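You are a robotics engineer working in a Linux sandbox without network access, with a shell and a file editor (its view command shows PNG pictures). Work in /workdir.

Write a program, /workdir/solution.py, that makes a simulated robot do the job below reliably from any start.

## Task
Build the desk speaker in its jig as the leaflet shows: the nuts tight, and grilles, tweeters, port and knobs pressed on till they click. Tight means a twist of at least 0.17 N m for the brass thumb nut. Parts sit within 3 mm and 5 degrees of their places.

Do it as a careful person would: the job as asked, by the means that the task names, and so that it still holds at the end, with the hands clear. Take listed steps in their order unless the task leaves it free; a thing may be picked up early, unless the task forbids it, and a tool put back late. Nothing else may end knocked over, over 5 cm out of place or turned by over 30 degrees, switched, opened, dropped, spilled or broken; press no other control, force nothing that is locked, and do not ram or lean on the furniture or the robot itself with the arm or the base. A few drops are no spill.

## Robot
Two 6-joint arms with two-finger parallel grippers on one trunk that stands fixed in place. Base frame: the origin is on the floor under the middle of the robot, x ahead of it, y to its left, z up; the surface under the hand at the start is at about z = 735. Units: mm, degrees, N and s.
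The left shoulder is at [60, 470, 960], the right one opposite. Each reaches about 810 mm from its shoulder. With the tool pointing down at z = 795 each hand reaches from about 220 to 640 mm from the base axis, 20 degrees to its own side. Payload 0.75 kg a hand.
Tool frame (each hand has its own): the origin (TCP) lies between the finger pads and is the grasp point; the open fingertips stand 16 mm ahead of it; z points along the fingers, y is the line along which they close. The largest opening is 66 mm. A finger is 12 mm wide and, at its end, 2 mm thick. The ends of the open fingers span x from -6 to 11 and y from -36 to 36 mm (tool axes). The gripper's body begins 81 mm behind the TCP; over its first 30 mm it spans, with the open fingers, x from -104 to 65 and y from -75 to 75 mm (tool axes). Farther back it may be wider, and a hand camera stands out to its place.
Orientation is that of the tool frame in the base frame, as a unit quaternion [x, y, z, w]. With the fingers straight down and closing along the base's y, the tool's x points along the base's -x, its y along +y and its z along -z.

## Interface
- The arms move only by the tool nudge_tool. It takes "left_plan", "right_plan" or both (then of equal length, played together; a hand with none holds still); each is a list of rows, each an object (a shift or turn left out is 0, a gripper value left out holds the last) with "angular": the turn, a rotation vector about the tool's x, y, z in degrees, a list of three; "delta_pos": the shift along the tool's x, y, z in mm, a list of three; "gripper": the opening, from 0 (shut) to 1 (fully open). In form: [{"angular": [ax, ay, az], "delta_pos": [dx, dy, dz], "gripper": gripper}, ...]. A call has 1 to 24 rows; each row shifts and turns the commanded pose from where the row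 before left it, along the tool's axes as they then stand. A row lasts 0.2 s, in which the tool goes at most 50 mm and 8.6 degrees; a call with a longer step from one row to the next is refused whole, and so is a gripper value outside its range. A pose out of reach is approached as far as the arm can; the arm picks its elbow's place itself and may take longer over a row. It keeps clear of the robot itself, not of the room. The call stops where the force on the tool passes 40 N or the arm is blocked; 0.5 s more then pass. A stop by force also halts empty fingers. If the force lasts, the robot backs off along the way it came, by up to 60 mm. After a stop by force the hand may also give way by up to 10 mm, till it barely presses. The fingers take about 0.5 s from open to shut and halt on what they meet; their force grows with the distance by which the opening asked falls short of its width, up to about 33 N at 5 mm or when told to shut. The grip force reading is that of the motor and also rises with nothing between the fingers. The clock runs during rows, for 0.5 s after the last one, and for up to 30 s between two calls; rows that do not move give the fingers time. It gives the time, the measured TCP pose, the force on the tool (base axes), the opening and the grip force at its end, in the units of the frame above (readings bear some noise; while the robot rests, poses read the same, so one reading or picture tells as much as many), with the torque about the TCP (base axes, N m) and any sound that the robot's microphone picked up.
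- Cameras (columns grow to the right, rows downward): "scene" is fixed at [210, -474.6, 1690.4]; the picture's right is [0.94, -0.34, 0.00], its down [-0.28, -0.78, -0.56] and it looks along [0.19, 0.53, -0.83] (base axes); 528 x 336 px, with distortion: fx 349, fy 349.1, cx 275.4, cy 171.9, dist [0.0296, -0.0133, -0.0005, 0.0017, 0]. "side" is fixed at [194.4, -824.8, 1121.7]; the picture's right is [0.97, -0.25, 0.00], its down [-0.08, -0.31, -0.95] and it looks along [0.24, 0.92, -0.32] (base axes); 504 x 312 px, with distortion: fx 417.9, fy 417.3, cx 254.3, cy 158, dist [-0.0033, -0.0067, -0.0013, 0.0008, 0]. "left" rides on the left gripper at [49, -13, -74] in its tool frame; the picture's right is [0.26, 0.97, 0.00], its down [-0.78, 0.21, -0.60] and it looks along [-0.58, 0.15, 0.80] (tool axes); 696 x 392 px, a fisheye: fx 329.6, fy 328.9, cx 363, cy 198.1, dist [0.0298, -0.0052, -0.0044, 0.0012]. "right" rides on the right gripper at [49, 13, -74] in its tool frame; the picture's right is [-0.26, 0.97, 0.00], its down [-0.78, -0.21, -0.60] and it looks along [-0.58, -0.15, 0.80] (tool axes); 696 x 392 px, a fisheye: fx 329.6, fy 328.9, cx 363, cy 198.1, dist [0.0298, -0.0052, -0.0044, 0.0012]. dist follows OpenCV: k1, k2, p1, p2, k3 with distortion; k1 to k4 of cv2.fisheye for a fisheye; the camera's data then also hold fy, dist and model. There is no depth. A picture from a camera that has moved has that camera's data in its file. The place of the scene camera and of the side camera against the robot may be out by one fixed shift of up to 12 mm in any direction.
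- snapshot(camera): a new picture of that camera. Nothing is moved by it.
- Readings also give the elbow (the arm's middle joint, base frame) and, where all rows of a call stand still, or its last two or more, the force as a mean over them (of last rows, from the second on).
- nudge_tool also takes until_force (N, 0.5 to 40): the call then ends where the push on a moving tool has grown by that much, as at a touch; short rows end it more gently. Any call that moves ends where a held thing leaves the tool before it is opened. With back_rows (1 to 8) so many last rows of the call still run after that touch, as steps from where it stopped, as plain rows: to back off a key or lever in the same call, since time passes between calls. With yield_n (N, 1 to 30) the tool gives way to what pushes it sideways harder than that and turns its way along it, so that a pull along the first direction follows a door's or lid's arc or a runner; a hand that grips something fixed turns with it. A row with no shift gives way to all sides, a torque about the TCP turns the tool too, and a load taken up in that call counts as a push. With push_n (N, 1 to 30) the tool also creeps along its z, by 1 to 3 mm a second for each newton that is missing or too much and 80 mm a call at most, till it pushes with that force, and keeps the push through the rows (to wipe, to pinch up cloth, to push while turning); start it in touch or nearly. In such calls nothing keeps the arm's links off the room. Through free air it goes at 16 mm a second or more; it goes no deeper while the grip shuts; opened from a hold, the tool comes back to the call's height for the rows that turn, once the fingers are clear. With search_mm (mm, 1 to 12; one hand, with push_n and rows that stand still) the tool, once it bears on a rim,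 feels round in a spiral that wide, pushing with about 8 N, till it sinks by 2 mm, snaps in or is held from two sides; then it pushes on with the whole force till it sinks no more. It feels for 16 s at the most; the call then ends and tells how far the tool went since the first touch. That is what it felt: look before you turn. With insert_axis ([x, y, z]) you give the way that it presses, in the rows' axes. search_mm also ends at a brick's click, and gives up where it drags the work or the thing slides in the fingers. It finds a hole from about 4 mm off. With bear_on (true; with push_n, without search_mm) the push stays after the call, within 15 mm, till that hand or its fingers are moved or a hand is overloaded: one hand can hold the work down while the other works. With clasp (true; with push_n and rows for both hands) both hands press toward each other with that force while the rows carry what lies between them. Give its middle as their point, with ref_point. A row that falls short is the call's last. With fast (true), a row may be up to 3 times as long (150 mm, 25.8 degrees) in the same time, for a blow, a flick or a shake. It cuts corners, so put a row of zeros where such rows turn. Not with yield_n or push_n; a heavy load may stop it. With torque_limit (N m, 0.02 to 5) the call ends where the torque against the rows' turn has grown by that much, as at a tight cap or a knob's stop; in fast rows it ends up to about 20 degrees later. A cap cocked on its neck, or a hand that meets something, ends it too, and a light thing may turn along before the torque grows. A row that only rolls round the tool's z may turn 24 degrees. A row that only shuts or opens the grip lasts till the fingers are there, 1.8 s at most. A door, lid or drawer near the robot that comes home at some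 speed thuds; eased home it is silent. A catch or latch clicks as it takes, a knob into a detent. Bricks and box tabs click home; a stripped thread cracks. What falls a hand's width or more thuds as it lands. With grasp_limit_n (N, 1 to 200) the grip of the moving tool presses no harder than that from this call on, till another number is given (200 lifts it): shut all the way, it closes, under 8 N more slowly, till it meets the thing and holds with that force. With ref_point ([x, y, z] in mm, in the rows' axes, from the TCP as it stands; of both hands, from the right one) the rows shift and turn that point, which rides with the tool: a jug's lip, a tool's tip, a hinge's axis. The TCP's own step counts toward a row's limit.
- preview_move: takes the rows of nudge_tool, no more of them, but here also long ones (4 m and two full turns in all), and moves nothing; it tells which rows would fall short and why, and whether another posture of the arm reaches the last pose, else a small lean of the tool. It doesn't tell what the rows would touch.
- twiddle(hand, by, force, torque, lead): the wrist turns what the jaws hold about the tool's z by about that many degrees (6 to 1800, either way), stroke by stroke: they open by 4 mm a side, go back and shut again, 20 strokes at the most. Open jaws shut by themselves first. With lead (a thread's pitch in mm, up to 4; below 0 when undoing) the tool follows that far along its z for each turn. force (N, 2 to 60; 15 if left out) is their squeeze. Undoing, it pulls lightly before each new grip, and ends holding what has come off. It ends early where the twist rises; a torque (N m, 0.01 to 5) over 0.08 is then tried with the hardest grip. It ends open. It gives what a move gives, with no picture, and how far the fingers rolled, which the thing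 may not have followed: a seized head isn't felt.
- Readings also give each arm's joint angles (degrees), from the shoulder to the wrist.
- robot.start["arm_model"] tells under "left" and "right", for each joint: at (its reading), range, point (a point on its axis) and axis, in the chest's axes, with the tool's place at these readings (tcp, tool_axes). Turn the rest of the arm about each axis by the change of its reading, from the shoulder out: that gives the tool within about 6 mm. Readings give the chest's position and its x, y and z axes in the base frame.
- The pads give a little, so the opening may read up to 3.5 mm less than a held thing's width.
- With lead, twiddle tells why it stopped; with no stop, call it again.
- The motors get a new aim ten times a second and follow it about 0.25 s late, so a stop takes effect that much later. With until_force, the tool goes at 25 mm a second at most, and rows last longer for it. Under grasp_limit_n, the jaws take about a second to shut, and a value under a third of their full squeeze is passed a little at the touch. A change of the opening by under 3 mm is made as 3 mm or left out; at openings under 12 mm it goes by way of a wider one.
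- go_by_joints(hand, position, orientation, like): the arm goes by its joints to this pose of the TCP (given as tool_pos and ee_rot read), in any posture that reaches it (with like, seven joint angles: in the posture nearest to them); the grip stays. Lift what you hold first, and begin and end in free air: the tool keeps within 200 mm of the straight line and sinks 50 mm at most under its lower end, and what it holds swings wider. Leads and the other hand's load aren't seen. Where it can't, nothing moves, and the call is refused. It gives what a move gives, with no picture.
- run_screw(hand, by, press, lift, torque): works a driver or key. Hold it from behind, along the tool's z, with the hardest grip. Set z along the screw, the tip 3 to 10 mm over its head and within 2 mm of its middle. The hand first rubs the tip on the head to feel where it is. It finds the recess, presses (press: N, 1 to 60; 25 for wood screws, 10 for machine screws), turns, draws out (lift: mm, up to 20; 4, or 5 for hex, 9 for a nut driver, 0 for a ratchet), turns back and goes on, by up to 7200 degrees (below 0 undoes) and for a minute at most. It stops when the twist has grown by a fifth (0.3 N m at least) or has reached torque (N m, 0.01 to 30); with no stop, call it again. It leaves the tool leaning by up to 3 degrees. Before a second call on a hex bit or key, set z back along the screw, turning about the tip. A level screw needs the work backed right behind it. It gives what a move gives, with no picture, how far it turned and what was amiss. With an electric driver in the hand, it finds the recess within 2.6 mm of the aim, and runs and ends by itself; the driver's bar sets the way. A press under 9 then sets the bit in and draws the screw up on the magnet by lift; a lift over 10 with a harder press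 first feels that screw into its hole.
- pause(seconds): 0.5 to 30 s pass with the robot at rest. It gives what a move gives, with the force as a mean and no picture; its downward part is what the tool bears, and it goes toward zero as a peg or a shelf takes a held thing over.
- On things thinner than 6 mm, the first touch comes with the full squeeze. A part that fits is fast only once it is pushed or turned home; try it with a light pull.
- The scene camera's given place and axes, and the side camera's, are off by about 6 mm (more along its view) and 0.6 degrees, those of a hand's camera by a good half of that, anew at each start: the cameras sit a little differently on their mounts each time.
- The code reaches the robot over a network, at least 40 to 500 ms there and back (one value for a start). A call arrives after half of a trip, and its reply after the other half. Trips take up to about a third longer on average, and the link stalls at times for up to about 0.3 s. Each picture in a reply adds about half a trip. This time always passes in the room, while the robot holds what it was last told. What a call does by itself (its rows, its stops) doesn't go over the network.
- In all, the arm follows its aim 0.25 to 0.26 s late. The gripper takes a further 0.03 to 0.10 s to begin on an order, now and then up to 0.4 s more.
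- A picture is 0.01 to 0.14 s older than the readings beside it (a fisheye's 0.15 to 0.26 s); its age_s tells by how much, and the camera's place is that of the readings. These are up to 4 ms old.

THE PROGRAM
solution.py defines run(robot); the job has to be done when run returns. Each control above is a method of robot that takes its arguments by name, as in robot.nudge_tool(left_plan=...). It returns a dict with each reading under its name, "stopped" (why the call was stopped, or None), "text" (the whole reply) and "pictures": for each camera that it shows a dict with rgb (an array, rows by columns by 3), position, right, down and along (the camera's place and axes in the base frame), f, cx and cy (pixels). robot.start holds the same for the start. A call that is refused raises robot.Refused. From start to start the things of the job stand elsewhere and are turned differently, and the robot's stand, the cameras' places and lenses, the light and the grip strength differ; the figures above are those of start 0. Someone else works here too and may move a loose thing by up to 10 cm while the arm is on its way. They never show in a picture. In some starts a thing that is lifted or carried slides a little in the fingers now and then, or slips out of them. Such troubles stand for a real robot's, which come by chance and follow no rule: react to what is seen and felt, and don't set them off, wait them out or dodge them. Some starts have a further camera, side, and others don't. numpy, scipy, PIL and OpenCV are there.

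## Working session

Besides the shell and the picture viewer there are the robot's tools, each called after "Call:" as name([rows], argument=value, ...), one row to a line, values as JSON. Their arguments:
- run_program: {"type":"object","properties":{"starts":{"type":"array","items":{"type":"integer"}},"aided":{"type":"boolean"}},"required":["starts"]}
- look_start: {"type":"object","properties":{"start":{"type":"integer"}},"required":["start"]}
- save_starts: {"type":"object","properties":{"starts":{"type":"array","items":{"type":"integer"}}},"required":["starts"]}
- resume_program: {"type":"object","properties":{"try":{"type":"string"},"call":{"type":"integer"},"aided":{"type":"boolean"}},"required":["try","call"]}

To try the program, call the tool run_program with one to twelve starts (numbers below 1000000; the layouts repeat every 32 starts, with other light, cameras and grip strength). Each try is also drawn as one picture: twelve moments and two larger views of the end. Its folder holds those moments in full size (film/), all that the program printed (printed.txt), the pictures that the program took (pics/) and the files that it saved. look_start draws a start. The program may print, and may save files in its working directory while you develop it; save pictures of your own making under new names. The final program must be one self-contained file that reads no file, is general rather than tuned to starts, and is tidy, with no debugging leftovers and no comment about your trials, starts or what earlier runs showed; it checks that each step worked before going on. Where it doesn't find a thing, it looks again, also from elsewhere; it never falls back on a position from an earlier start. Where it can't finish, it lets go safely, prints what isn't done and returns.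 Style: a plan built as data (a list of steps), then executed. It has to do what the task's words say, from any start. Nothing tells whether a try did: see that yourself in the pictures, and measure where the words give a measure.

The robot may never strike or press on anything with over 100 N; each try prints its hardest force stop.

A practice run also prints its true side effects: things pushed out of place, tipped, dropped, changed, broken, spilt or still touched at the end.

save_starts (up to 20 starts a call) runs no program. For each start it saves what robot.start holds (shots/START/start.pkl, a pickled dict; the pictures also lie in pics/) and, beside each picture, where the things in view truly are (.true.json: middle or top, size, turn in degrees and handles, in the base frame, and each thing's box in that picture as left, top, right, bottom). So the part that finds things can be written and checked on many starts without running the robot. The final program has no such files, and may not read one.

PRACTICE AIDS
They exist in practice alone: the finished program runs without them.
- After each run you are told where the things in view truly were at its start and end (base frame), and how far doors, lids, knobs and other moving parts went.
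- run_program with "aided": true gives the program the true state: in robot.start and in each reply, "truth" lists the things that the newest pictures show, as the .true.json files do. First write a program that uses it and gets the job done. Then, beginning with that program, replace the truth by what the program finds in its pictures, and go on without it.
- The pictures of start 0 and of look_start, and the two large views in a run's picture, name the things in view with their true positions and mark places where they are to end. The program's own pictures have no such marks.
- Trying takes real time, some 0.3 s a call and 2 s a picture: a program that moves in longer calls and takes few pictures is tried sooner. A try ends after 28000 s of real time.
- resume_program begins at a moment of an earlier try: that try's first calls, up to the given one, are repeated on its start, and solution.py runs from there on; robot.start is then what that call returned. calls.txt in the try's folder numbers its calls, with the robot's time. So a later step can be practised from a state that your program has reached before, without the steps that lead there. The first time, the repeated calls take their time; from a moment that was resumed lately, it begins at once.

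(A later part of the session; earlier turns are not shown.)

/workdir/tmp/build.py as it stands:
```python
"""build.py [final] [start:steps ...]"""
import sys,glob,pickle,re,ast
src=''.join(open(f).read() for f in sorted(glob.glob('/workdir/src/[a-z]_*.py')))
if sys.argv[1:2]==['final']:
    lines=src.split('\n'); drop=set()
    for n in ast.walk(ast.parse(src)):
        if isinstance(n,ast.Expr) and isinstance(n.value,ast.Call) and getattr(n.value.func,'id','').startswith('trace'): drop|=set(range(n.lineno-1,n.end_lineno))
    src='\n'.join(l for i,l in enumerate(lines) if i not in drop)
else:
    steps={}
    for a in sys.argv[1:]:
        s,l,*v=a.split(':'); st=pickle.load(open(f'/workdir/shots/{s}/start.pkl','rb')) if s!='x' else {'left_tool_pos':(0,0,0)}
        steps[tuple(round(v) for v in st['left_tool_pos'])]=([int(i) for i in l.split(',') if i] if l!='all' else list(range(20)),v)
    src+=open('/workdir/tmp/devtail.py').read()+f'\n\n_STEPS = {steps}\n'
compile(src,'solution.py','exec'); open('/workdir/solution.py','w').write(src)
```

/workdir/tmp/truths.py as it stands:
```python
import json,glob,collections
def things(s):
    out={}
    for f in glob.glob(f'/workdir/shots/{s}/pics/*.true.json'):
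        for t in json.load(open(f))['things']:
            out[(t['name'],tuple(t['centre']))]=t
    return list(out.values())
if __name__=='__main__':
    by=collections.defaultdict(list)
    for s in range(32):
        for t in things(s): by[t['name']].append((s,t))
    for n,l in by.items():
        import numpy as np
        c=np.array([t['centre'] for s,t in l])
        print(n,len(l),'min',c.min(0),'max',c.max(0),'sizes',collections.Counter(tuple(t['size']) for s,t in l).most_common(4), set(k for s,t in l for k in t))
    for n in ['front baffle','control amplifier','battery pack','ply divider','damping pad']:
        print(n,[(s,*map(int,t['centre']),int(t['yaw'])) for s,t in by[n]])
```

```bash
cd /workdir; sed -n 58,175p src/l_work.py
```

```text
                break
        self.carry(shifted(self.held, -SWEEP_GAP * step.way * cabinet[:3, 1]), 2 * CREEP, rest=0)
        arms.rise(side, 30)

    def find_seated(self, part, step, hold):
        """Looks at a part that has been let go. Gives its seat's pose and its own as they show."""
        part.T, hold.G = self.bench.cabinet @ step.seat, hold.planned
        seen = self.see_seated(self.look_over(part, hold), part, step.seat)
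        if seen is None:
            raise Lost("it is not in its seat")
        return seen

    def check(self, part, step, hold):
        if not sits(part.kind, *self.find_seated(part, step, hold), step.slack):
            raise Trouble("it sits askew")

    def leave(self, part, step):
        """Lets the part go, and makes sure that it sits in its seat."""
        hold = self.hold
        self.let_go(part)
        self.check(part, step, hold)

    def lay_in(self, part, step):
        self.insert(part, step)
        self.leave(part, step)

    def bed_down(self, part, step):
        """Lays a pad in. Nothing guides it, so it is shifted by its top till it lies true."""
        hold, lean, allowance = self.hold, step.release[:3, :3], np.zeros(3)
        cramped = np.clip((abs(hold.pitch) - 14) / 10, 0, 1)  # slanting fingers are wider between the walls
        aimed = self.insert(part, step)
        self.settle(aimed)
        host = self.see_host(self.arms.look(hold.side))
        if host and distance(host.T @ step.release, aimed) < 7:
            self.settle(shifted(aimed, (host.T @ step.release - aimed)[:3, 3] * (1, 1, 0)))
        self.let_go(part)
        for count, slack in enumerate(PAD_SLACKS):
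            seat, T = self.find_seated(part, step, hold)
            if sits(PAD, seat, T, max(slack, 2.4 * cramped), 3.5):
                return
            allowance -= (count > 0) * np.clip((T - seat)[:3, 3], -3, 3) * (0.5, 0.5, 0)
            hold.G = lifted(hold.planned, PAD_TOP + cramped - hold.grip.point[2])
            goal = turned(T @ hold.G, lean, apply(T @ hold.G, TIP))
            self.close_in(hold.side, lifted(goal, 14), PAD_GAP - 1.5 * cramped)
            if self.grasp(part, hold, goal):
                self.arms.rise(hold.side, 4.5, CREEP)
                self.settle(shifted(seat, allowance) @ pose((0, 0, 4.5), lean))
                self.let_go(part)
            elif cramped:
                break
        self.check(part, step, hold)

    def enter_slots(self, part, step, aimed):
        """Gets a divider's ends into their slots, the near one first. Gives how many are in, and the seat's pose."""
        target = self.dip(part, step, aimed)
        if target is None:
            return 0, aimed
        if not self.feed(target, step.entry - 17):
            return 1, target
        self.see_swing(self.arms.look(self.hold.side), part, target @ inv(step.seat))
        far_end = apply(inv(target) @ self.held, -step.slant.corner)
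        trace("far end", far_end)
        return 1 + (far_end[2] < step.entry - 9), target

    def slide_in(self, part, step):
        """Slides a divider down its slots. After a catch it is levelled anew, and aimed otherwise."""
        hold, catches = self.hold, [0, 0]
        for _ in range(2 * len(SLOT_AIMS) - 1):
            aimed = self.line_up(part, step)
            near, far = (SLOT_AIMS[count % len(SLOT_AIMS)] for count in catches)
            aim = turned(pose((-1.5 * (catches[1] % 2), near, 0)), rot_z(np.degrees(far / part.kind.size[0])), step.slant.corner)
            ends, target = self.enter_slots(part, step, aimed @ aim)
            if ends == 2:
                self.work_down(part.kind, target @ FAR_END_LOW, -2.0, 8, (8, step.entry - 22))
                trace("slide from", self.height_over(target))
                return self.leave(part, step)
            catches[ends] += 1
            trace("catches", catches)
            self.back_out(aimed, step)
            self.square(part)
            self.travel(hold.side, step.approach(self.bench.cabinet) @ hold.G, part)
        raise Trouble("it does not go in")

    def push_on_rim(self, part, side, top, corner):
        """Presses with a corner of the fingertips, from a pose of the hand. Tells whether something snapped."""
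        arms, snaps = self.arms, self.arms.snaps
        self.close_in(side, lifted(top, 5), part.kind.rim)
        arms.go(side, lifted(top, -2.5), CREEP, rest=1)
        trace("on top", twist_between(top, arms.tool(side), apply(top, corner)), arms.width(side))
        if arms.snaps == snaps:
            arms.press(side, TIP_PRESSES, corner)
        arms.rise(side, 15)
        return arms.snaps > snaps

    def click_in(self, part, step):
        """Pushes the part home in the grip, or else with the fingertips on its rim, toward where that stands higher."""
        arms, hold, snaps = self.arms, self.hold, self.arms.snaps
        self.insert(part, step)
        R, middle = arms.tool(hold.side)[:3, :3], apply(self.held, part.kind.level * UP)
        corner = TIP + np.array([TIP_HALF_WIDTH * np.clip(-R[2, 0] / 0.1, -1, 1), 0, 0])
        if arms.snaps == snaps:
            arms.press(hold.side, GRIP_PRESSES, self.foot)
        self.let_go(part)
        if arms.snaps > snaps:
            return
        for count in range(3):
            seat, T = self.find_seated(part, step, hold)
            if count == 2 or distance(seat, T) > 6 or (T - seat)[2, 3] > step.entry - 2:
                break
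            along = unit(R[:, 0] * (1, 1, 0))
            high = np.clip(-50 * (T - seat)[:3, 2] @ along, -6, 6) * along
            if self.push_on_rim(part, hold.side, pose(middle + high - R @ corner, R), corner):
                return
        raise Trouble("it does not click")

    def swing(self, motion, T, start, end, force=NO_FORCE):
        """Adds the rows that turn the hand clockwise about a nut at T, from one angle to another."""
        def path(s):
```

```bash
cd /workdir/tmp; python build.py && timeout 550 python mock.py 0 6,11,13,16,18 2>&1 | tail -8; grep -E "^[0-9]+ [0-9]+s (LEG|LOST|TROUBLE|FAILED|SWEEP|DROP|RESULT)" /tmp/mock/trace.txt | cut -c1-150
```

```text
robot 353 s, real 90 s, 205 calls
baffle [ 0.54 -0.31 69.7 ] -0.0 0.0
driver [-17.05  77.55  57.7 ] -96.0 0.0
grille [-16.85  77.16  78.7 ] -139.0 0.0
tweeter [39.13 77.19 68.2 ] -7.1 0.0
knob [39.94 15.31 79.7 ] 60.0 0.0
18 36s LEG baffle 3.20 lay_in left 8 0 [410.5 457.7 755.0] -90.00 [480.4 129.6 804.0] -89.98
44 80s LEG driver 3.71 lay_in left 28 0 [341.1 -150.3 735.0] -60.00 [462.4 207.6 792.0] -89.98
69 119s LEG grille 5.42 set_down right 0 0 [458.4 -125.2 735.0] 45.00 [290.4 -20.0 735.0] 60.00
87 150s LEG grille 0.41 click_in left 0 0 [290.6 -19.8 735.0] -60.00 [462.4 207.6 813.0] -29.98
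121 208s LEG tweeter 5.00 set_down right 0 0 [500.6 -223.3 735.0] 30.00 [315.4 -20.0 735.0] 60.00
140 239s LEG tweeter 0.00 click_in left 0 0 [315.7 -19.5 735.0] -60.00 [518.4 207.6 802.5] -29.98
161 277s LEG knob 5.33 set_down right 0 0 [566.8 -193.2 735.0] 30.00 [290.4 -40.0 735.0] 60.00
179 307s LEG knob 0.33 click_in left 0 0 [290.6 -39.6 735.0] -60.00 [519.4 145.6 814.0] -29.98
```

```bash
cd /workdir; cp -r src src_019; cd tmp; python build.py 4::drop 7::drop 17::drop 23::drop 26::drop 2:6,7,8,9,10:short 13:6,7,8,9,10:short 16:6,7,8,9,10:short 20:6,7,8,9,10:short 28:6,7,8,9,10:short 9:1,6,11,12,13,14,15,16,17,18,19 19:1,6,11,12,13,14,15,16,17,18,19; tail -1 ../solution.py | cut -c1-900
```

```text
_STEPS = {(341, 93, 1031): ([], ['drop']), (342, 87, 1017): ([], ['drop']), (288, 15, 1042): ([], ['drop']), (331, 121, 1024): ([], ['drop']), (365, 202, 1044): ([], ['drop']), (278, 77, 1076): ([6, 7, 8, 9, 10], ['short']), (308, 175, 1095): ([6, 7, 8, 9, 10], ['short']), (351, 14, 963): ([6, 7, 8, 9, 10], ['short']), (268, 109, 1069): ([6, 7, 8, 9, 10], ['short']), (260, 126, 1070): ([6, 7, 8, 9, 10], ['short']), (342, 241, 1067): ([1, 6, 11, 12, 13, 14, 15, 16, 17, 18, 19], []), (370, 191, 997): ([1, 6, 11, 12, 13, 14, 15, 16, 17, 18, 19], [])}
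```

Call:
run_program(starts=[4,7,17,23,26,2,13,16,20,28,9,19], aided=true)

```text
start 4: the program ran to its end; ended at 1002 s after 385 calls; force stops 0; side effects: none; picture: runs/019_start4/film.png
truly, at the start (base frame, mm): battery pack middle [285.0, 182.0, 744.0], turned -94.0 degrees; control amplifier middle [316.0, 55.0, 775.0], turned -126.0 degrees; ply divider middle [548.0, 285.0, 770.0], turned -90.0 degrees; damping pad middle [561.0, 473.0, 749.0], turned -94.0 degrees; ply divider middle [592.0, 285.0, 770.0], turned -90.0 degrees; damping pad middle [581.0, 401.0, 749.0], turned -83.0 degrees; front baffle middle [410.0, 358.0, 759.0], turned -90.0 degrees; full range driver middle [326.0, -327.0, 751.0], turned -113.0 degrees; full range driver middle [374.0, -437.0, 751.0], turned 52.0 degrees; brass thumb nut middle [515.0, -363.0, 741.0], turned -167.0 degrees; brass thumb nut middle [266.0, -108.0, 741.0], turned -33.0 degrees; brass thumb nut middle [468.0, -401.0, 741.0], turned 165.0 degrees; brass thumb nut middle [321.0, -109.0, 741.0], turned -117.0 degrees; driver grille middle [501.0, -200.0, 742.0], turned -36.0 degrees; driver grille middle [596.0, -257.0, 742.0], turned -89.0 degrees; small tweeter middle [420.0, -179.0, 747.0], turned -118.0 degrees
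truly, at the end (base frame, mm): battery pack middle [285.0, 182.0, 744.0], turned -94.0 degrees; control amplifier middle [313.0, 62.0, 775.0], turned -129.0 degrees; ply divider middle [548.0, 285.0, 770.0], turned -90.0 degrees; damping pad middle [561.0, 473.0, 749.0], turned -94.0 degrees; ply divider middle [592.0, 285.0, 770.0], turned -90.0 degrees; damping pad middle [581.0, 401.0, 749.0], turned -83.0 degrees; front baffle middle [410.0, 358.0, 759.0], turned -90.0 degrees; full range driver middle [385.0, -39.0, 755.0], turned -119.0 degrees; full range driver middle [374.0, -437.0, 751.0], turned 52.0 degrees; brass thumb nut middle [344.0, -18.0, 741.0], turned 128.0 degrees; brass thumb nut middle [266.0, -108.0, 741.0], turned -33.0 degrees; brass thumb nut middle [468.0, -401.0, 741.0], turned 165.0 degrees; brass thumb nut middle [321.0, -109.0, 741.0], turned -117.0 degrees; driver grille middle [501.0, -200.0, 742.0], turned -36.0 degrees; driver grille middle [596.0, -257.0, 742.0], turned -89.0 degrees; small tweeter middle [420.0, -179.0, 747.0], turned -118.0 degrees
, hold, None, turn, pose()))
    ~~~~~~~~~~~~^^^^^^^^^^^^^^^^^^^^^^^^^^^^^^^^^^^^^^^^
  File "solution.py", line 2084, in pick
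    found = not (kind.round or kind.tilt) or self.sight(arms.look(side), part, 10, 2.0)
                                                        ~~~~~~~~~^^^^^^
  File "solution.py", line 1209, in look
    return HandView(self.calibration, side, picture or self.snapshot(side), self.given[side], self.width(side))
                                                       ~~~~~~~~~~~~~^^^^^^
  File "solution.py", line 1204, in snapshot
    return self.robot.snapshot(camera=side)["pictures"][side]
           ~~~~~~~~~~~~~~~~~~~^^^^^^^^^^^^^
  File "solution.py", line 2725, in call
    if _STATE["time"] > _STATE.get("limit", 2750): raise RuntimeError("time limit")
                                                   ^^^^^^^^^^^^^^^^^^^^^^^^^^^^^^^^
RuntimeError: time limit

robot 1002 s, real 1694 s, 386 calls

start 7: the program ran to its end; ended at 1006 s after 374 calls; force stops 0; side effects: none; picture: runs/019_start7/film.png
truly, at the start (base frame, mm): battery pack middle [348.0, 116.0, 744.0], turned 177.0 degrees; control amplifier middle [288.0, 324.0, 775.0], turned -146.0 degrees; ply divider middle [548.0, 335.0, 770.0], turned -90.0 degrees; damping pad middle [549.0, 521.0, 749.0], turned -99.0 degrees; ply divider middle [592.0, 335.0, 770.0], turned -90.0 degrees; damping pad middle [571.0, 440.0, 749.0], turned -82.0 degrees; front baffle middle [410.0, 408.0, 759.0], turned -90.0 degrees; full range driver middle [513.0, -128.0, 751.0], turned 18.0 degrees; full range driver middle [430.0, -234.0, 751.0], turned 35.0 degrees; brass thumb nut middle [580.0, -49.0, 741.0], turned -96.0 degrees; brass thumb nut middle [339.0, 192.0, 741.0], turned -77.0 degrees; brass thumb nut middle [352.0, -114.0, 741.0], turned 111.0 degrees; brass thumb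 nut middle [559.0, -221.0, 741.0], turned 59.0 degrees; driver grille middle [420.0, -139.0, 742.0], turned -172.0 degrees; driver grille middle [565.0, -351.0, 742.0], turned 107.0 degrees; small tweeter middle [269.0, -132.0, 747.0], turned 164.0 degrees
truly, at the end (base frame, mm): battery pack middle [348.0, 116.0, 744.0], turned 177.0 degrees; control amplifier middle [288.0, 324.0, 775.0], turned -146.0 degrees; ply divider middle [548.0, 335.0, 770.0], turned -90.0 degrees; damping pad middle [549.0, 521.0, 749.0], turned -99.0 degrees; ply divider middle [592.0, 335.0, 770.0], turned -90.0 degrees; damping pad middle [571.0, 440.0, 749.0], turned -82.0 degrees; front baffle middle [410.0, 408.0, 759.0], turned -90.0 degrees; full range driver middle [513.0, -128.0, 751.0], turned 18.0 degrees; full range driver middle [384.0, 19.0, 751.0], turned 1.0 degrees; brass thumb nut middle [580.0, -49.0, 741.0], turned -96.0 degrees; brass thumb nut middle [339.0, 192.0, 741.0], turned -77.0 degrees; brass thumb nut middle [352.0, -114.0, 741.0], turned 111.0 degrees; brass thumb nut middle [559.0, -221.0, 741.0], turned 59.0 degrees; driver grille middle [392.0, 28.0, 793.0], turned 122.0 degrees; driver grille middle [565.0, -351.0, 742.0], turned 107.0 degrees; small tweeter middle [269.0, -132.0, 747.0], turned 164.0 degrees
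, line 1166, in follow
    if not self.play(motion if opening is None else motion.grip(opening, wait=False)):
           ~~~~~~~~~^^^^^^^^^^^^^^^^^^^^^^^^^^^^^^^^^^^^^^^^^^^^^^^^^^^^^^^^^^^^^^^^^
  File "solution.py", line 1142, in play
    self.call("nudge_tool", **options, **{
    ~~~~~~~~~^^^^^^^^^^^^^^^^^^^^^^^^^^^^^
        motion.side + "_plan": motion.rows[first:first + MOST_ROWS] for motion in motions})
        ^^^^^^^^^^^^^^^^^^^^^^^^^^^^^^^^^^^^^^^^^^^^^^^^^^^^^^^^^^^^^^^^^^^^^^^^^^^^^^^^^^^
  File "solution.py", line 1117, in call
    self.reply = getattr(self.robot, control)(**arguments)
                 ~~~~~~~~~~~~~~~~~~~~~~~~~~~~^^^^^^^^^^^^^
  File "solution.py", line 2725, in call
    if _STATE["time"] > _STATE.get("limit", 2750): raise RuntimeError("time limit")
                                                   ^^^^^^^^^^^^^^^^^^^^^^^^^^^^^^^^
RuntimeError: time limit

robot 1006 s, real 1694 s, 375 calls

start 17: the program ran to its end; ended at 1001 s after 430 calls; force stops 0; side effects: none; picture: runs/019_start17/film.png
truly, at the start (base frame, mm): battery pack middle [400.0, -66.0, 744.0], turned -128.0 degrees; control amplifier middle [410.0, 107.0, 775.0], turned -109.0 degrees; ply divider middle [598.0, 285.0, 770.0], turned -90.0 degrees; damping pad middle [590.0, 490.0, 749.0], turned -97.0 degrees; ply divider middle [642.0, 285.0, 770.0], turned -90.0 degrees; damping pad middle [615.0, 394.0, 749.0], turned -98.0 degrees; front baffle middle [460.0, 358.0, 759.0], turned -90.0 degrees; full range driver middle [466.0, -294.0, 751.0], turned -9.0 degrees; full range driver middle [405.0, -454.0, 751.0], turned 156.0 degrees; brass thumb nut middle [535.0, 210.0, 741.0], turned 70.0 degrees; brass thumb nut middle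 [636.0, -310.0, 741.0], turned -134.0 degrees; brass thumb nut middle [584.0, -437.0, 741.0], turned 47.0 degrees; brass thumb nut middle [542.0, -375.0, 741.0], turned 153.0 degrees; driver grille middle [624.0, -226.0, 742.0], turned 30.0 degrees; driver grille middle [364.0, -283.0, 742.0], turned 95.0 degrees; small tweeter middle [658.0, -83.0, 747.0], turned 12.0 degrees
truly, at the end (base frame, mm): battery pack middle [400.0, -66.0, 744.0], turned -128.0 degrees; control amplifier middle [410.0, 107.0, 775.0], turned -109.0 degrees; ply divider middle [598.0, 285.0, 770.0], turned -90.0 degrees; damping pad middle [590.0, 490.0, 749.0], turned -97.0 degrees; ply divider middle [642.0, 285.0, 770.0], turned -90.0 degrees; damping pad middle [615.0, 394.0, 749.0], turned -98.0 degrees; front baffle middle [460.0, 358.0, 759.0], turned -90.0 degrees; full range driver middle [367.0, -200.0, 751.0], turned -38.0 degrees; full range driver middle [405.0, -454.0, 751.0], turned 156.0 degrees; brass thumb nut middle [535.0, 210.0, 741.0], turned 70.0 degrees; brass thumb nut middle [636.0, -310.0, 741.0], turned -134.0 degrees; brass thumb nut middle [584.0, -437.0, 741.0], turned 47.0 degrees; brass thumb nut middle [542.0, -375.0, 741.0], turned 153.0 degrees; driver grille middle [624.0, -226.0, 742.0], turned 30.0 degrees; driver grille middle [335.0, 110.0, 742.0], turned 43.0 degrees; small tweeter middle [658.0, -83.0, 747.0], turned 12.0 degrees
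, line 1166, in follow
    if not self.play(motion if opening is None else motion.grip(opening, wait=False)):
           ~~~~~~~~~^^^^^^^^^^^^^^^^^^^^^^^^^^^^^^^^^^^^^^^^^^^^^^^^^^^^^^^^^^^^^^^^^
  File "solution.py", line 1142, in play
    self.call("nudge_tool", **options, **{
    ~~~~~~~~~^^^^^^^^^^^^^^^^^^^^^^^^^^^^^
        motion.side + "_plan": motion.rows[first:first + MOST_ROWS] for motion in motions})
        ^^^^^^^^^^^^^^^^^^^^^^^^^^^^^^^^^^^^^^^^^^^^^^^^^^^^^^^^^^^^^^^^^^^^^^^^^^^^^^^^^^^
  File "solution.py", line 1117, in call
    self.reply = getattr(self.robot, control)(**arguments)
                 ~~~~~~~~~~~~~~~~~~~~~~~~~~~~^^^^^^^^^^^^^
  File "solution.py", line 2725, in call
    if _STATE["time"] > _STATE.get("limit", 2750): raise RuntimeError("time limit")
                                                   ^^^^^^^^^^^^^^^^^^^^^^^^^^^^^^^^
RuntimeError: time limit

robot 1001 s, real 1748 s, 431 calls

start 23: the program ran to its end; ended at 1002 s after 414 calls; force stops 0; side effects: none; picture: runs/019_start23/film.png
truly, at the start (base frame, mm): battery pack middle [250.0, 385.0, 744.0], turned -81.0 degrees; control amplifier middle [308.0, 62.0, 775.0], turned 124.0 degrees; ply divider middle [498.0, 335.0, 770.0], turned -90.0 degrees; damping pad middle [518.0, 540.0, 749.0], turned -86.0 degrees; ply divider middle [542.0, 335.0, 770.0], turned -90.0 degrees; damping pad middle [510.0, 454.0, 749.0], turned -105.0 degrees; front baffle middle [360.0, 408.0, 759.0], turned -90.0 degrees; full range driver middle [424.0, -163.0, 751.0], turned 40.0 degrees; full range driver middle [541.0, -375.0, 751.0], turned 151.0 degrees; brass thumb nut middle [288.0, 178.0, 741.0], turned 4.0 degrees; brass thumb nut middle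 [532.0, 152.0, 741.0], turned -160.0 degrees; brass thumb nut middle [301.0, -278.0, 741.0], turned -32.0 degrees; brass thumb nut middle [276.0, -121.0, 741.0], turned -69.0 degrees; driver grille middle [522.0, -172.0, 742.0], turned -120.0 degrees; driver grille middle [417.0, -379.0, 742.0], turned -135.0 degrees; small tweeter middle [348.0, -146.0, 747.0], turned -40.0 degrees
truly, at the end (base frame, mm): battery pack middle [250.0, 385.0, 744.0], turned -81.0 degrees; control amplifier middle [308.0, 62.0, 775.0], turned 124.0 degrees; ply divider middle [498.0, 335.0, 770.0], turned -90.0 degrees; damping pad middle [518.0, 540.0, 749.0], turned -86.0 degrees; ply divider middle [542.0, 335.0, 770.0], turned -90.0 degrees; damping pad middle [510.0, 454.0, 749.0], turned -105.0 degrees; front baffle middle [360.0, 408.0, 759.0], turned -90.0 degrees; full range driver middle [424.0, -163.0, 751.0], turned 40.0 degrees; full range driver middle [541.0, -375.0, 751.0], turned 151.0 degrees; brass thumb nut middle [334.0, -67.0, 744.0], turned 28.0 degrees; brass thumb nut middle [532.0, 152.0, 741.0], turned -160.0 degrees; brass thumb nut middle [301.0, -278.0, 741.0], turned -32.0 degrees; brass thumb nut middle [276.0, -121.0, 741.0], turned -69.0 degrees; driver grille middle [523.0, -232.0, 742.0], turned -124.0 degrees; driver grille middle [417.0, -379.0, 742.0], turned -135.0 degrees; small tweeter middle [261.0, -162.0, 747.0], turned -8.0 degrees
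, line 1166, in follow
    if not self.play(motion if opening is None else motion.grip(opening, wait=False)):
           ~~~~~~~~~^^^^^^^^^^^^^^^^^^^^^^^^^^^^^^^^^^^^^^^^^^^^^^^^^^^^^^^^^^^^^^^^^
  File "solution.py", line 1142, in play
    self.call("nudge_tool", **options, **{
    ~~~~~~~~~^^^^^^^^^^^^^^^^^^^^^^^^^^^^^
        motion.side + "_plan": motion.rows[first:first + MOST_ROWS] for motion in motions})
        ^^^^^^^^^^^^^^^^^^^^^^^^^^^^^^^^^^^^^^^^^^^^^^^^^^^^^^^^^^^^^^^^^^^^^^^^^^^^^^^^^^^
  File "solution.py", line 1117, in call
    self.reply = getattr(self.robot, control)(**arguments)
                 ~~~~~~~~~~~~~~~~~~~~~~~~~~~~^^^^^^^^^^^^^
  File "solution.py", line 2725, in call
    if _STATE["time"] > _STATE.get("limit", 2750): raise RuntimeError("time limit")
                                                   ^^^^^^^^^^^^^^^^^^^^^^^^^^^^^^^^
RuntimeError: time limit

robot 1002 s, real 1655 s, 415 calls

start 26: the program ran to its end; ended at 801 s after 320 calls; force stops 0; side effects: none; picture: runs/019_start26/film.png
truly, at the start (base frame, mm): battery pack middle [345.0, 317.0, 744.0], turned -41.0 degrees; control amplifier middle [375.0, -12.0, 775.0], turned -119.0 degrees; ply divider middle [598.0, 285.0, 770.0], turned -90.0 degrees; damping pad middle [638.0, 481.0, 749.0], turned -90.0 degrees; ply divider middle [642.0, 285.0, 770.0], turned -90.0 degrees; damping pad middle [587.0, 416.0, 749.0], turned -88.0 degrees; front baffle middle [460.0, 358.0, 759.0], turned -90.0 degrees; full range driver middle [649.0, 84.0, 751.0], turned 107.0 degrees; full range driver middle [411.0, -268.0, 751.0], turned -128.0 degrees; brass thumb nut middle [649.0, -196.0, 741.0], turned 35.0 degrees; brass thumb nut middle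 [348.0, 139.0, 741.0], turned 45.0 degrees; brass thumb nut middle [388.0, -156.0, 741.0], turned -122.0 degrees; brass thumb nut middle [507.0, -203.0, 741.0], turned -68.0 degrees; driver grille middle [432.0, -402.0, 742.0], turned 177.0 degrees; driver grille middle [600.0, -343.0, 742.0], turned 127.0 degrees; small tweeter middle [650.0, -80.0, 747.0], turned 170.0 degrees
truly, at the end (base frame, mm): battery pack middle [345.0, 317.0, 744.0], turned -41.0 degrees; control amplifier middle [375.0, -12.0, 775.0], turned -119.0 degrees; ply divider middle [598.0, 285.0, 770.0], turned -90.0 degrees; damping pad middle [638.0, 481.0, 749.0], turned -90.0 degrees; ply divider middle [642.0, 285.0, 770.0], turned -90.0 degrees; damping pad middle [587.0, 416.0, 749.0], turned -88.0 degrees; front baffle middle [460.0, 358.0, 759.0], turned -90.0 degrees; full range driver middle [649.0, 84.0, 751.0], turned 107.0 degrees; full range driver middle [434.0, 59.0, 751.0], turned -158.0 degrees; brass thumb nut middle [649.0, -196.0, 741.0], turned 35.0 degrees; brass thumb nut middle [366.0, -61.0, 741.0], turned 83.0 degrees; brass thumb nut middle [388.0, -156.0, 741.0], turned -122.0 degrees; brass thumb nut middle [507.0, -203.0, 741.0], turned -68.0 degrees; driver grille middle [432.0, -402.0, 742.0], turned 177.0 degrees; driver grille middle [306.0, 58.0, 742.0], turned 72.0 degrees; small tweeter middle [650.0, -80.0, 747.0], turned 170.0 degrees
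robot 800 s, real 1360 s, 320 calls

start 2: the program ran to its end; ended at 900 s after 395 calls; force stops 0; side effects: ds nut3 is still touched; picture: runs/019_start2/film.png
truly, at the start (base frame, mm): battery pack middle [338.0, 158.0, 744.0], turned 105.0 degrees; control amplifier middle [370.0, 28.0, 775.0], turned -17.0 degrees; ply divider middle [598.0, 335.0, 770.0], turned -90.0 degrees; damping pad middle [621.0, 547.0, 749.0], turned -29.0 degrees; ply divider middle [642.0, 335.0, 770.0], turned -90.0 degrees; damping pad middle [615.0, 444.0, 749.0], turned -81.0 degrees; front baffle middle [460.0, 408.0, 759.0], turned -90.0 degrees; full range driver middle [334.0, -217.0, 751.0], turned 80.0 degrees; full range driver middle [584.0, -315.0, 751.0], turned 88.0 degrees; brass thumb nut middle [646.0, 79.0, 741.0], turned 171.0 degrees; brass thumb nut middle [418.0, 156.0, 741.0], turned 8.0 degrees; brass thumb nut middle [469.0, -174.0, 741.0], turned 83.0 degrees; brass thumb nut middle [396.0, -267.0, 741.0], turned 4.0 degrees; driver grille middle [609.0, -122.0, 742.0], turned 170.0 degrees; driver grille middle [366.0, -338.0, 742.0], turned -122.0 degrees; small tweeter middle [470.0, -102.0, 747.0], turned -143.0 degrees
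truly, at the end (base frame, mm): battery pack middle [338.0, 158.0, 744.0], turned 105.0 degrees; control amplifier middle [370.0, 25.0, 775.0], turned -17.0 degrees; ply divider middle [598.0, 335.0, 770.0], turned -90.0 degrees; damping pad middle [621.0, 547.0, 749.0], turned -29.0 degrees; ply divider middle [642.0, 335.0, 770.0], turned -90.0 degrees; damping pad middle [615.0, 444.0, 749.0], turned -81.0 degrees; front baffle middle [530.0, 79.0, 809.0], turned -90.0 degrees; full range driver middle [334.0, -217.0, 751.0], turned 80.0 degrees; full range driver middle [584.0, -315.0, 751.0], turned 88.0 degrees; brass thumb nut middle [579.0, 200.0, 820.0], turned -125.0 degrees; brass thumb nut middle [479.0, 199.0, 820.0], turned 83.0 degrees; brass thumb nut middle [480.0, -41.0, 820.0], turned -171.0 degrees; brass thumb nut middle [398.0, -271.0, 765.0], turned 8.0 degrees; driver grille middle [609.0, -122.0, 742.0], turned 170.0 degrees; driver grille middle [366.0, -338.0, 742.0], turned -122.0 degrees; small tweeter middle [470.0, -102.0, 747.0], turned -143.0 degrees
, line 1166, in follow
    if not self.play(motion if opening is None else motion.grip(opening, wait=False)):
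           ~~~~~~~~~^^^^^^^^^^^^^^^^^^^^^^^^^^^^^^^^^^^^^^^^^^^^^^^^^^^^^^^^^^^^^^^^^
  File "solution.py", line 1142, in play
    self.call("nudge_tool", **options, **{
    ~~~~~~~~~^^^^^^^^^^^^^^^^^^^^^^^^^^^^^
        motion.side + "_plan": motion.rows[first:first + MOST_ROWS] for motion in motions})
        ^^^^^^^^^^^^^^^^^^^^^^^^^^^^^^^^^^^^^^^^^^^^^^^^^^^^^^^^^^^^^^^^^^^^^^^^^^^^^^^^^^^
  File "solution.py", line 1117, in call
    self.reply = getattr(self.robot, control)(**arguments)
                 ~~~~~~~~~~~~~~~~~~~~~~~~~~~~^^^^^^^^^^^^^
  File "solution.py", line 2725, in call
    if _STATE["time"] > _STATE.get("limit", 2750): raise RuntimeError("time limit")
                                                   ^^^^^^^^^^^^^^^^^^^^^^^^^^^^^^^^
RuntimeError: time limit

robot 900 s, real 1738 s, 396 calls

start 13: the program ran to its end; ended at 902 s after 405 calls; force stops 0; side effects: ds nut3 is still touched; picture: runs/019_start13/film.png
truly, at the start (base frame, mm): battery pack middle [333.0, 344.0, 744.0], turned -6.0 degrees; control amplifier middle [388.0, 198.0, 775.0], turned 22.0 degrees; ply divider middle [598.0, 385.0, 770.0], turned -90.0 degrees; damping pad middle [622.0, 605.0, 749.0], turned 67.0 degrees; ply divider middle [642.0, 385.0, 770.0], turned -90.0 degrees; damping pad middle [631.0, 503.0, 749.0], turned -173.0 degrees; front baffle middle [460.0, 458.0, 759.0], turned -90.0 degrees; full range driver middle [491.0, -62.0, 751.0], turned 150.0 degrees; full range driver middle [515.0, -279.0, 751.0], turned -73.0 degrees; brass thumb nut middle [372.0, 28.0, 741.0], turned 82.0 degrees; brass thumb nut middle [322.0, 12.0, 741.0], turned 96.0 degrees; brass thumb nut middle [368.0, -183.0, 741.0], turned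 -76.0 degrees; brass thumb nut middle [567.0, -398.0, 741.0], turned -87.0 degrees; driver grille middle [590.0, -93.0, 742.0], turned -60.0 degrees; driver grille middle [593.0, -186.0, 742.0], turned -87.0 degrees; small tweeter middle [621.0, -330.0, 747.0], turned -176.0 degrees
truly, at the end (base frame, mm): battery pack middle [333.0, 344.0, 744.0], turned -6.0 degrees; control amplifier middle [388.0, 191.0, 775.0], turned 23.0 degrees; ply divider middle [598.0, 385.0, 770.0], turned -90.0 degrees; damping pad middle [622.0, 605.0, 749.0], turned 67.0 degrees; ply divider middle [642.0, 385.0, 770.0], turned -90.0 degrees; damping pad middle [631.0, 503.0, 749.0], turned -173.0 degrees; front baffle middle [530.0, 129.0, 809.0], turned -90.0 degrees; full range driver middle [421.0, -66.0, 751.0], turned 146.0 degrees; full range driver middle [515.0, -279.0, 751.0], turned -73.0 degrees; brass thumb nut middle [480.0, 249.0, 820.0], turned -157.0 degrees; brass thumb nut middle [580.0, 249.0, 820.0], turned -141.0 degrees; brass thumb nut middle [480.0, 9.0, 820.0], turned 37.0 degrees; brass thumb nut middle [580.0, 9.0, 826.0], turned -5.0 degrees; driver grille middle [590.0, -93.0, 742.0], turned -60.0 degrees; driver grille middle [593.0, -186.0, 742.0], turned -87.0 degrees; small tweeter middle [621.0, -330.0, 747.0], turned -176.0 degrees
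 line 2448, in regrip
    arms.play(self.swing(Motion(arms, side, True).grip(opening), T, angle, 0).rest(2))
    ~~~~~~~~~^^^^^^^^^^^^^^^^^^^^^^^^^^^^^^^^^^^^^^^^^^^^^^^^^^^^^^^^^^^^^^^^^^^^^^^^^
  File "solution.py", line 1142, in play
    self.call("nudge_tool", **options, **{
    ~~~~~~~~~^^^^^^^^^^^^^^^^^^^^^^^^^^^^^
        motion.side + "_plan": motion.rows[first:first + MOST_ROWS] for motion in motions})
        ^^^^^^^^^^^^^^^^^^^^^^^^^^^^^^^^^^^^^^^^^^^^^^^^^^^^^^^^^^^^^^^^^^^^^^^^^^^^^^^^^^^
  File "solution.py", line 1117, in call
    self.reply = getattr(self.robot, control)(**arguments)
                 ~~~~~~~~~~~~~~~~~~~~~~~~~~~~^^^^^^^^^^^^^
  File "solution.py", line 2725, in call
    if _STATE["time"] > _STATE.get("limit", 2750): raise RuntimeError("time limit")
                                                   ^^^^^^^^^^^^^^^^^^^^^^^^^^^^^^^^
RuntimeError: time limit

robot 902 s, real 1698 s, 406 calls

start 16: the program ran to its end; ended at 902 s after 367 calls; force stops 0; side effects: ds nut3 is still touched; picture: runs/019_start16/film.png
truly, at the start (base frame, mm): battery pack middle [357.0, 44.0, 744.0], turned -6.0 degrees; control amplifier middle [336.0, -33.0, 775.0], turned 164.0 degrees; ply divider middle [548.0, 185.0, 770.0], turned -90.0 degrees; damping pad middle [544.0, 387.0, 749.0], turned -104.0 degrees; ply divider middle [592.0, 185.0, 770.0], turned -90.0 degrees; damping pad middle [545.0, 297.0, 749.0], turned -84.0 degrees; front baffle middle [410.0, 258.0, 759.0], turned -90.0 degrees; full range driver middle [586.0, -457.0, 751.0], turned -72.0 degrees; full range driver middle [374.0, -366.0, 751.0], turned 37.0 degrees; brass thumb nut middle [353.0, -125.0, 741.0], turned 148.0 degrees;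 brass thumb nut middle [495.0, -268.0, 741.0], turned -100.0 degrees; brass thumb nut middle [515.0, -418.0, 741.0], turned 60.0 degrees; brass thumb nut middle [451.0, -381.0, 741.0], turned 143.0 degrees; driver grille middle [328.0, -512.0, 742.0], turned 7.0 degrees; driver grille middle [583.0, -536.0, 742.0], turned 2.0 degrees; small tweeter middle [349.0, -263.0, 747.0], turned 156.0 degrees
truly, at the end (base frame, mm): battery pack middle [357.0, 44.0, 744.0], turned -6.0 degrees; control amplifier middle [336.0, -33.0, 775.0], turned 164.0 degrees; ply divider middle [548.0, 185.0, 770.0], turned -90.0 degrees; damping pad middle [544.0, 387.0, 749.0], turned -104.0 degrees; ply divider middle [592.0, 185.0, 770.0], turned -90.0 degrees; damping pad middle [545.0, 297.0, 749.0], turned -84.0 degrees; front baffle middle [480.0, -71.0, 809.0], turned -90.0 degrees; full range driver middle [586.0, -457.0, 751.0], turned -72.0 degrees; full range driver middle [374.0, -366.0, 751.0], turned 37.0 degrees; brass thumb nut middle [430.0, 50.0, 820.0], turned -141.0 degrees; brass thumb nut middle [530.0, 49.0, 820.0], turned -143.0 degrees; brass thumb nut middle [429.0, -190.0, 820.0], turned 170.0 degrees; brass thumb nut middle [529.0, -191.0, 820.0], turned -119.0 degrees; driver grille middle [328.0, -512.0, 742.0], turned 7.0 degrees; driver grille middle [583.0, -536.0, 742.0], turned 2.0 degrees; small tweeter middle [349.0, -263.0, 747.0], turned 156.0 degrees
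~^^^^^^^^^^^^^^^^^^^^
  File "solution.py", line 2463, in tighten
    arms.play(Motion(arms, side).grip(0), grasp_limit_n=squeeze)
    ~~~~~~~~~^^^^^^^^^^^^^^^^^^^^^^^^^^^^^^^^^^^^^^^^^^^^^^^^^^^
  File "solution.py", line 1142, in play
    self.call("nudge_tool", **options, **{
    ~~~~~~~~~^^^^^^^^^^^^^^^^^^^^^^^^^^^^^
        motion.side + "_plan": motion.rows[first:first + MOST_ROWS] for motion in motions})
        ^^^^^^^^^^^^^^^^^^^^^^^^^^^^^^^^^^^^^^^^^^^^^^^^^^^^^^^^^^^^^^^^^^^^^^^^^^^^^^^^^^^
  File "solution.py", line 1117, in call
    self.reply = getattr(self.robot, control)(**arguments)
                 ~~~~~~~~~~~~~~~~~~~~~~~~~~~~^^^^^^^^^^^^^
  File "solution.py", line 2725, in call
    if _STATE["time"] > _STATE.get("limit", 2750): raise RuntimeError("time limit")
                                                   ^^^^^^^^^^^^^^^^^^^^^^^^^^^^^^^^
RuntimeError: time limit

robot 902 s, real 1733 s, 368 calls

start 20: the program ran to its end; ended at 901 s after 363 calls; force stops 0; side effects: none; picture: runs/019_start20/film.png
truly, at the start (base frame, mm): battery pack middle [307.0, 322.0, 744.0], turned -19.0 degrees; control amplifier middle [334.0, 128.0, 775.0], turned -162.0 degrees; ply divider middle [548.0, 335.0, 770.0], turned -90.0 degrees; damping pad middle [570.0, 533.0, 749.0], turned -168.0 degrees; ply divider middle [592.0, 335.0, 770.0], turned -90.0 degrees; damping pad middle [568.0, 438.0, 749.0], turned -92.0 degrees; front baffle middle [410.0, 408.0, 759.0], turned -90.0 degrees; full range driver middle [512.0, -107.0, 751.0], turned 10.0 degrees; full range driver middle [431.0, -285.0, 751.0], turned -31.0 degrees; brass thumb nut middle [608.0, -153.0, 741.0], turned -76.0 degrees; brass thumb nut middle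 [378.0, 15.0, 741.0], turned 90.0 degrees; brass thumb nut middle [591.0, 2.0, 741.0], turned -164.0 degrees; brass thumb nut middle [344.0, -165.0, 741.0], turned 23.0 degrees; driver grille middle [339.0, -49.0, 742.0], turned 87.0 degrees; driver grille middle [551.0, -279.0, 742.0], turned -136.0 degrees; small tweeter middle [276.0, 26.0, 747.0], turned 79.0 degrees
truly, at the end (base frame, mm): battery pack middle [307.0, 322.0, 744.0], turned -19.0 degrees; control amplifier middle [335.0, 126.0, 775.0], turned -160.0 degrees; ply divider middle [548.0, 335.0, 770.0], turned -90.0 degrees; damping pad middle [570.0, 533.0, 749.0], turned -168.0 degrees; ply divider middle [592.0, 335.0, 770.0], turned -90.0 degrees; damping pad middle [568.0, 438.0, 749.0], turned -92.0 degrees; front baffle middle [480.0, 79.0, 809.0], turned -90.0 degrees; full range driver middle [512.0, -107.0, 751.0], turned 10.0 degrees; full range driver middle [431.0, -285.0, 751.0], turned -31.0 degrees; brass thumb nut middle [529.0, -41.0, 824.0], turned 113.0 degrees; brass thumb nut middle [529.0, 199.0, 820.0], turned 147.0 degrees; brass thumb nut middle [429.0, 199.0, 820.0], turned -65.0 degrees; brass thumb nut middle [429.0, -41.0, 820.0], turned 112.0 degrees; driver grille middle [339.0, -49.0, 742.0], turned 87.0 degrees; driver grille middle [551.0, -279.0, 742.0], turned -136.0 degrees; small tweeter middle [276.0, 26.0, 747.0], turned 79.0 degrees
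se(part, lifted(step.seat, height), missed)
              ~~~~~~~~~~~~~^^^^^^^^^^^^^^^^^^^^^^^^^^^^^^^^^^^^^^^^^
  File "solution.py", line 2477, in nut_rise
    seen = self.see_seated(self.arms.look(self.hold.side), part, seat)
                           ~~~~~~~~~~~~~~^^^^^^^^^^^^^^^^
  File "solution.py", line 1209, in look
    return HandView(self.calibration, side, picture or self.snapshot(side), self.given[side], self.width(side))
                                                       ~~~~~~~~~~~~~^^^^^^
  File "solution.py", line 1204, in snapshot
    return self.robot.snapshot(camera=side)["pictures"][side]
           ~~~~~~~~~~~~~~~~~~~^^^^^^^^^^^^^
  File "solution.py", line 2725, in call
    if _STATE["time"] > _STATE.get("limit", 2750): raise RuntimeError("time limit")
                                                   ^^^^^^^^^^^^^^^^^^^^^^^^^^^^^^^^
RuntimeError: time limit

robot 901 s, real 1723 s, 364 calls

start 28: the program ran to its end; ended at 901 s after 426 calls; force stops 0; side effects: ds nut3 is still touched; picture: runs/019_start28/film.png
truly, at the start (base frame, mm): battery pack middle [352.0, 359.0, 744.0], turned -80.0 degrees; control amplifier middle [402.0, 59.0, 775.0], turned -119.0 degrees; ply divider middle [598.0, 285.0, 770.0], turned -90.0 degrees; damping pad middle [592.0, 503.0, 749.0], turned -97.0 degrees; ply divider middle [642.0, 285.0, 770.0], turned -90.0 degrees; damping pad middle [611.0, 420.0, 749.0], turned 109.0 degrees; front baffle middle [460.0, 358.0, 759.0], turned -90.0 degrees; full range driver middle [590.0, -195.0, 751.0], turned 31.0 degrees; full range driver middle [323.0, -255.0, 751.0], turned 9.0 degrees; brass thumb nut middle [324.0, 192.0, 741.0], turned 92.0 degrees; brass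 thumb nut middle [494.0, -270.0, 741.0], turned -161.0 degrees; brass thumb nut middle [338.0, 19.0, 741.0], turned -65.0 degrees; brass thumb nut middle [656.0, -120.0, 741.0], turned 51.0 degrees; driver grille middle [534.0, -335.0, 742.0], turned -178.0 degrees; driver grille middle [529.0, -421.0, 742.0], turned 11.0 degrees; small tweeter middle [408.0, -105.0, 747.0], turned -162.0 degrees
truly, at the end (base frame, mm): battery pack middle [352.0, 359.0, 744.0], turned -80.0 degrees; control amplifier middle [386.0, 55.0, 775.0], turned 166.0 degrees; ply divider middle [598.0, 285.0, 770.0], turned -90.0 degrees; damping pad middle [592.0, 503.0, 749.0], turned -97.0 degrees; ply divider middle [642.0, 285.0, 770.0], turned -90.0 degrees; damping pad middle [611.0, 420.0, 749.0], turned 109.0 degrees; front baffle middle [530.0, 29.0, 809.0], turned -90.0 degrees; full range driver middle [590.0, -195.0, 751.0], turned 31.0 degrees; full range driver middle [323.0, -255.0, 751.0], turned 9.0 degrees; brass thumb nut middle [580.0, 149.0, 820.0], turned 22.0 degrees; brass thumb nut middle [479.0, -90.0, 820.0], turned -85.0 degrees; brass thumb nut middle [480.0, 150.0, 820.0], turned 121.0 degrees; brass thumb nut middle [654.0, -167.0, 742.0], turned 60.0 degrees; driver grille middle [534.0, -335.0, 742.0], turned -178.0 degrees; driver grille middle [529.0, -421.0, 742.0], turned 11.0 degrees; small tweeter middle [408.0, -105.0, 747.0], turned -162.0 degrees
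, line 1166, in follow
    if not self.play(motion if opening is None else motion.grip(opening, wait=False)):
           ~~~~~~~~~^^^^^^^^^^^^^^^^^^^^^^^^^^^^^^^^^^^^^^^^^^^^^^^^^^^^^^^^^^^^^^^^^
  File "solution.py", line 1142, in play
    self.call("nudge_tool", **options, **{
    ~~~~~~~~~^^^^^^^^^^^^^^^^^^^^^^^^^^^^^
        motion.side + "_plan": motion.rows[first:first + MOST_ROWS] for motion in motions})
        ^^^^^^^^^^^^^^^^^^^^^^^^^^^^^^^^^^^^^^^^^^^^^^^^^^^^^^^^^^^^^^^^^^^^^^^^^^^^^^^^^^^
  File "solution.py", line 1117, in call
    self.reply = getattr(self.robot, control)(**arguments)
                 ~~~~~~~~~~~~~~~~~~~~~~~~~~~~^^^^^^^^^^^^^
  File "solution.py", line 2725, in call
    if _STATE["time"] > _STATE.get("limit", 2750): raise RuntimeError("time limit")
                                                   ^^^^^^^^^^^^^^^^^^^^^^^^^^^^^^^^
RuntimeError: time limit

robot 901 s, real 1697 s, 427 calls

start 9: the program ran to its end; ended at 790 s after 361 calls; force stops 0; side effects: none; picture: runs/019_start9/film.png
truly, at the start (base frame, mm): battery pack middle [320.0, 463.0, 744.0], turned -139.0 degrees; control amplifier middle [593.0, 73.0, 775.0], turned -102.0 degrees; ply divider middle [548.0, 335.0, 770.0], turned -90.0 degrees; damping pad middle [541.0, 523.0, 749.0], turned -90.0 degrees; ply divider middle [592.0, 335.0, 770.0], turned -90.0 degrees; damping pad middle [577.0, 447.0, 749.0], turned -83.0 degrees; front baffle middle [410.0, 408.0, 759.0], turned -90.0 degrees; full range driver middle [544.0, -336.0, 751.0], turned -102.0 degrees; full range driver middle [471.0, -227.0, 751.0], turned 106.0 degrees; brass thumb nut middle [353.0, 60.0, 741.0], turned -54.0 degrees; brass thumb nut middle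 [320.0, 166.0, 741.0], turned 4.0 degrees; brass thumb nut middle [355.0, -147.0, 741.0], turned 131.0 degrees; brass thumb nut middle [294.0, -174.0, 741.0], turned -108.0 degrees; driver grille middle [441.0, -112.0, 742.0], turned 103.0 degrees; driver grille middle [384.0, -391.0, 742.0], turned -66.0 degrees; small tweeter middle [369.0, -87.0, 747.0], turned -83.0 degrees
truly, at the end (base frame, mm): battery pack middle [320.0, 463.0, 744.0], turned -139.0 degrees; control amplifier middle [511.0, 79.0, 784.0], turned -90.0 degrees; ply divider middle [548.0, 335.0, 770.0], turned -90.0 degrees; damping pad middle [541.0, 523.0, 749.0], turned -90.0 degrees; ply divider middle [592.0, 335.0, 770.0], turned -90.0 degrees; damping pad middle [577.0, 447.0, 749.0], turned -83.0 degrees; front baffle middle [480.0, 79.0, 809.0], turned -90.0 degrees; full range driver middle [461.0, 1.0, 807.0], turned -131.0 degrees; full range driver middle [462.0, 158.0, 807.0], turned 165.0 degrees; brass thumb nut middle [353.0, 60.0, 741.0], turned -54.0 degrees; brass thumb nut middle [320.0, 166.0, 741.0], turned 4.0 degrees; brass thumb nut middle [355.0, -147.0, 741.0], turned 131.0 degrees; brass thumb nut middle [294.0, -174.0, 741.0], turned -108.0 degrees; driver grille middle [462.0, 158.0, 822.0], turned 116.0 degrees; driver grille middle [461.0, 2.0, 822.0], turned -154.0 degrees; small tweeter middle [517.0, 1.0, 814.0], turned -82.0 degrees
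robot 789 s, real 1458 s, 361 calls

start 19: the program ran to its end; ended at 1202 s after 555 calls; force stops 0; side effects: none; picture: runs/019_start19/film.png
truly, at the start (base frame, mm): battery pack middle [368.0, 321.0, 744.0], turned 76.0 degrees; control amplifier middle [390.0, 156.0, 775.0], turned -137.0 degrees; ply divider middle [598.0, 335.0, 770.0], turned -90.0 degrees; damping pad middle [610.0, 529.0, 749.0], turned -64.0 degrees; ply divider middle [642.0, 335.0, 770.0], turned -90.0 degrees; damping pad middle [610.0, 448.0, 749.0], turned -86.0 degrees; front baffle middle [460.0, 408.0, 759.0], turned -90.0 degrees; full range driver middle [470.0, -133.0, 751.0], turned -134.0 degrees; full range driver middle [355.0, -93.0, 751.0], turned 163.0 degrees; brass thumb nut middle [550.0, -189.0, 741.0], turned -91.0 degrees; brass thumb nut middle [380.0, -184.0, 741.0], turned -104.0 degrees; brass thumb nut middle [634.0, 45.0, 741.0], turned 80.0 degrees; brass thumb nut middle [554.0, -342.0, 741.0], turned -87.0 degrees; driver grille middle [660.0, -394.0, 742.0], turned -77.0 degrees; driver grille middle [544.0, -253.0, 742.0], turned -77.0 degrees; small tweeter middle [448.0, -274.0, 747.0], turned -78.0 degrees
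truly, at the end (base frame, mm): battery pack middle [368.0, 321.0, 744.0], turned 76.0 degrees; control amplifier middle [560.0, 80.0, 784.0], turned -90.0 degrees; ply divider middle [598.0, 335.0, 770.0], turned -90.0 degrees; damping pad middle [610.0, 529.0, 749.0], turned -64.0 degrees; ply divider middle [642.0, 335.0, 770.0], turned -90.0 degrees; damping pad middle [610.0, 448.0, 749.0], turned -86.0 degrees; front baffle middle [528.0, 80.0, 809.0], turned -90.0 degrees; full range driver middle [510.0, 2.0, 807.0], turned -171.0 degrees; full range driver middle [510.0, 158.0, 807.0], turned -170.0 degrees; brass thumb nut middle [550.0, -189.0, 741.0], turned -91.0 degrees; brass thumb nut middle [380.0, -184.0, 741.0], turned -104.0 degrees; brass thumb nut middle [639.0, 252.0, 741.0], turned 67.0 degrees; brass thumb nut middle [554.0, -342.0, 741.0], turned -87.0 degrees; driver grille middle [510.0, 2.0, 822.0], turned -2.0 degrees; driver grille middle [510.0, 158.0, 822.0], turned -16.0 degrees; small tweeter middle [566.0, 158.0, 814.0], turned -2.0 degrees
robot 1202 s, real 2053 s, 555 calls
```

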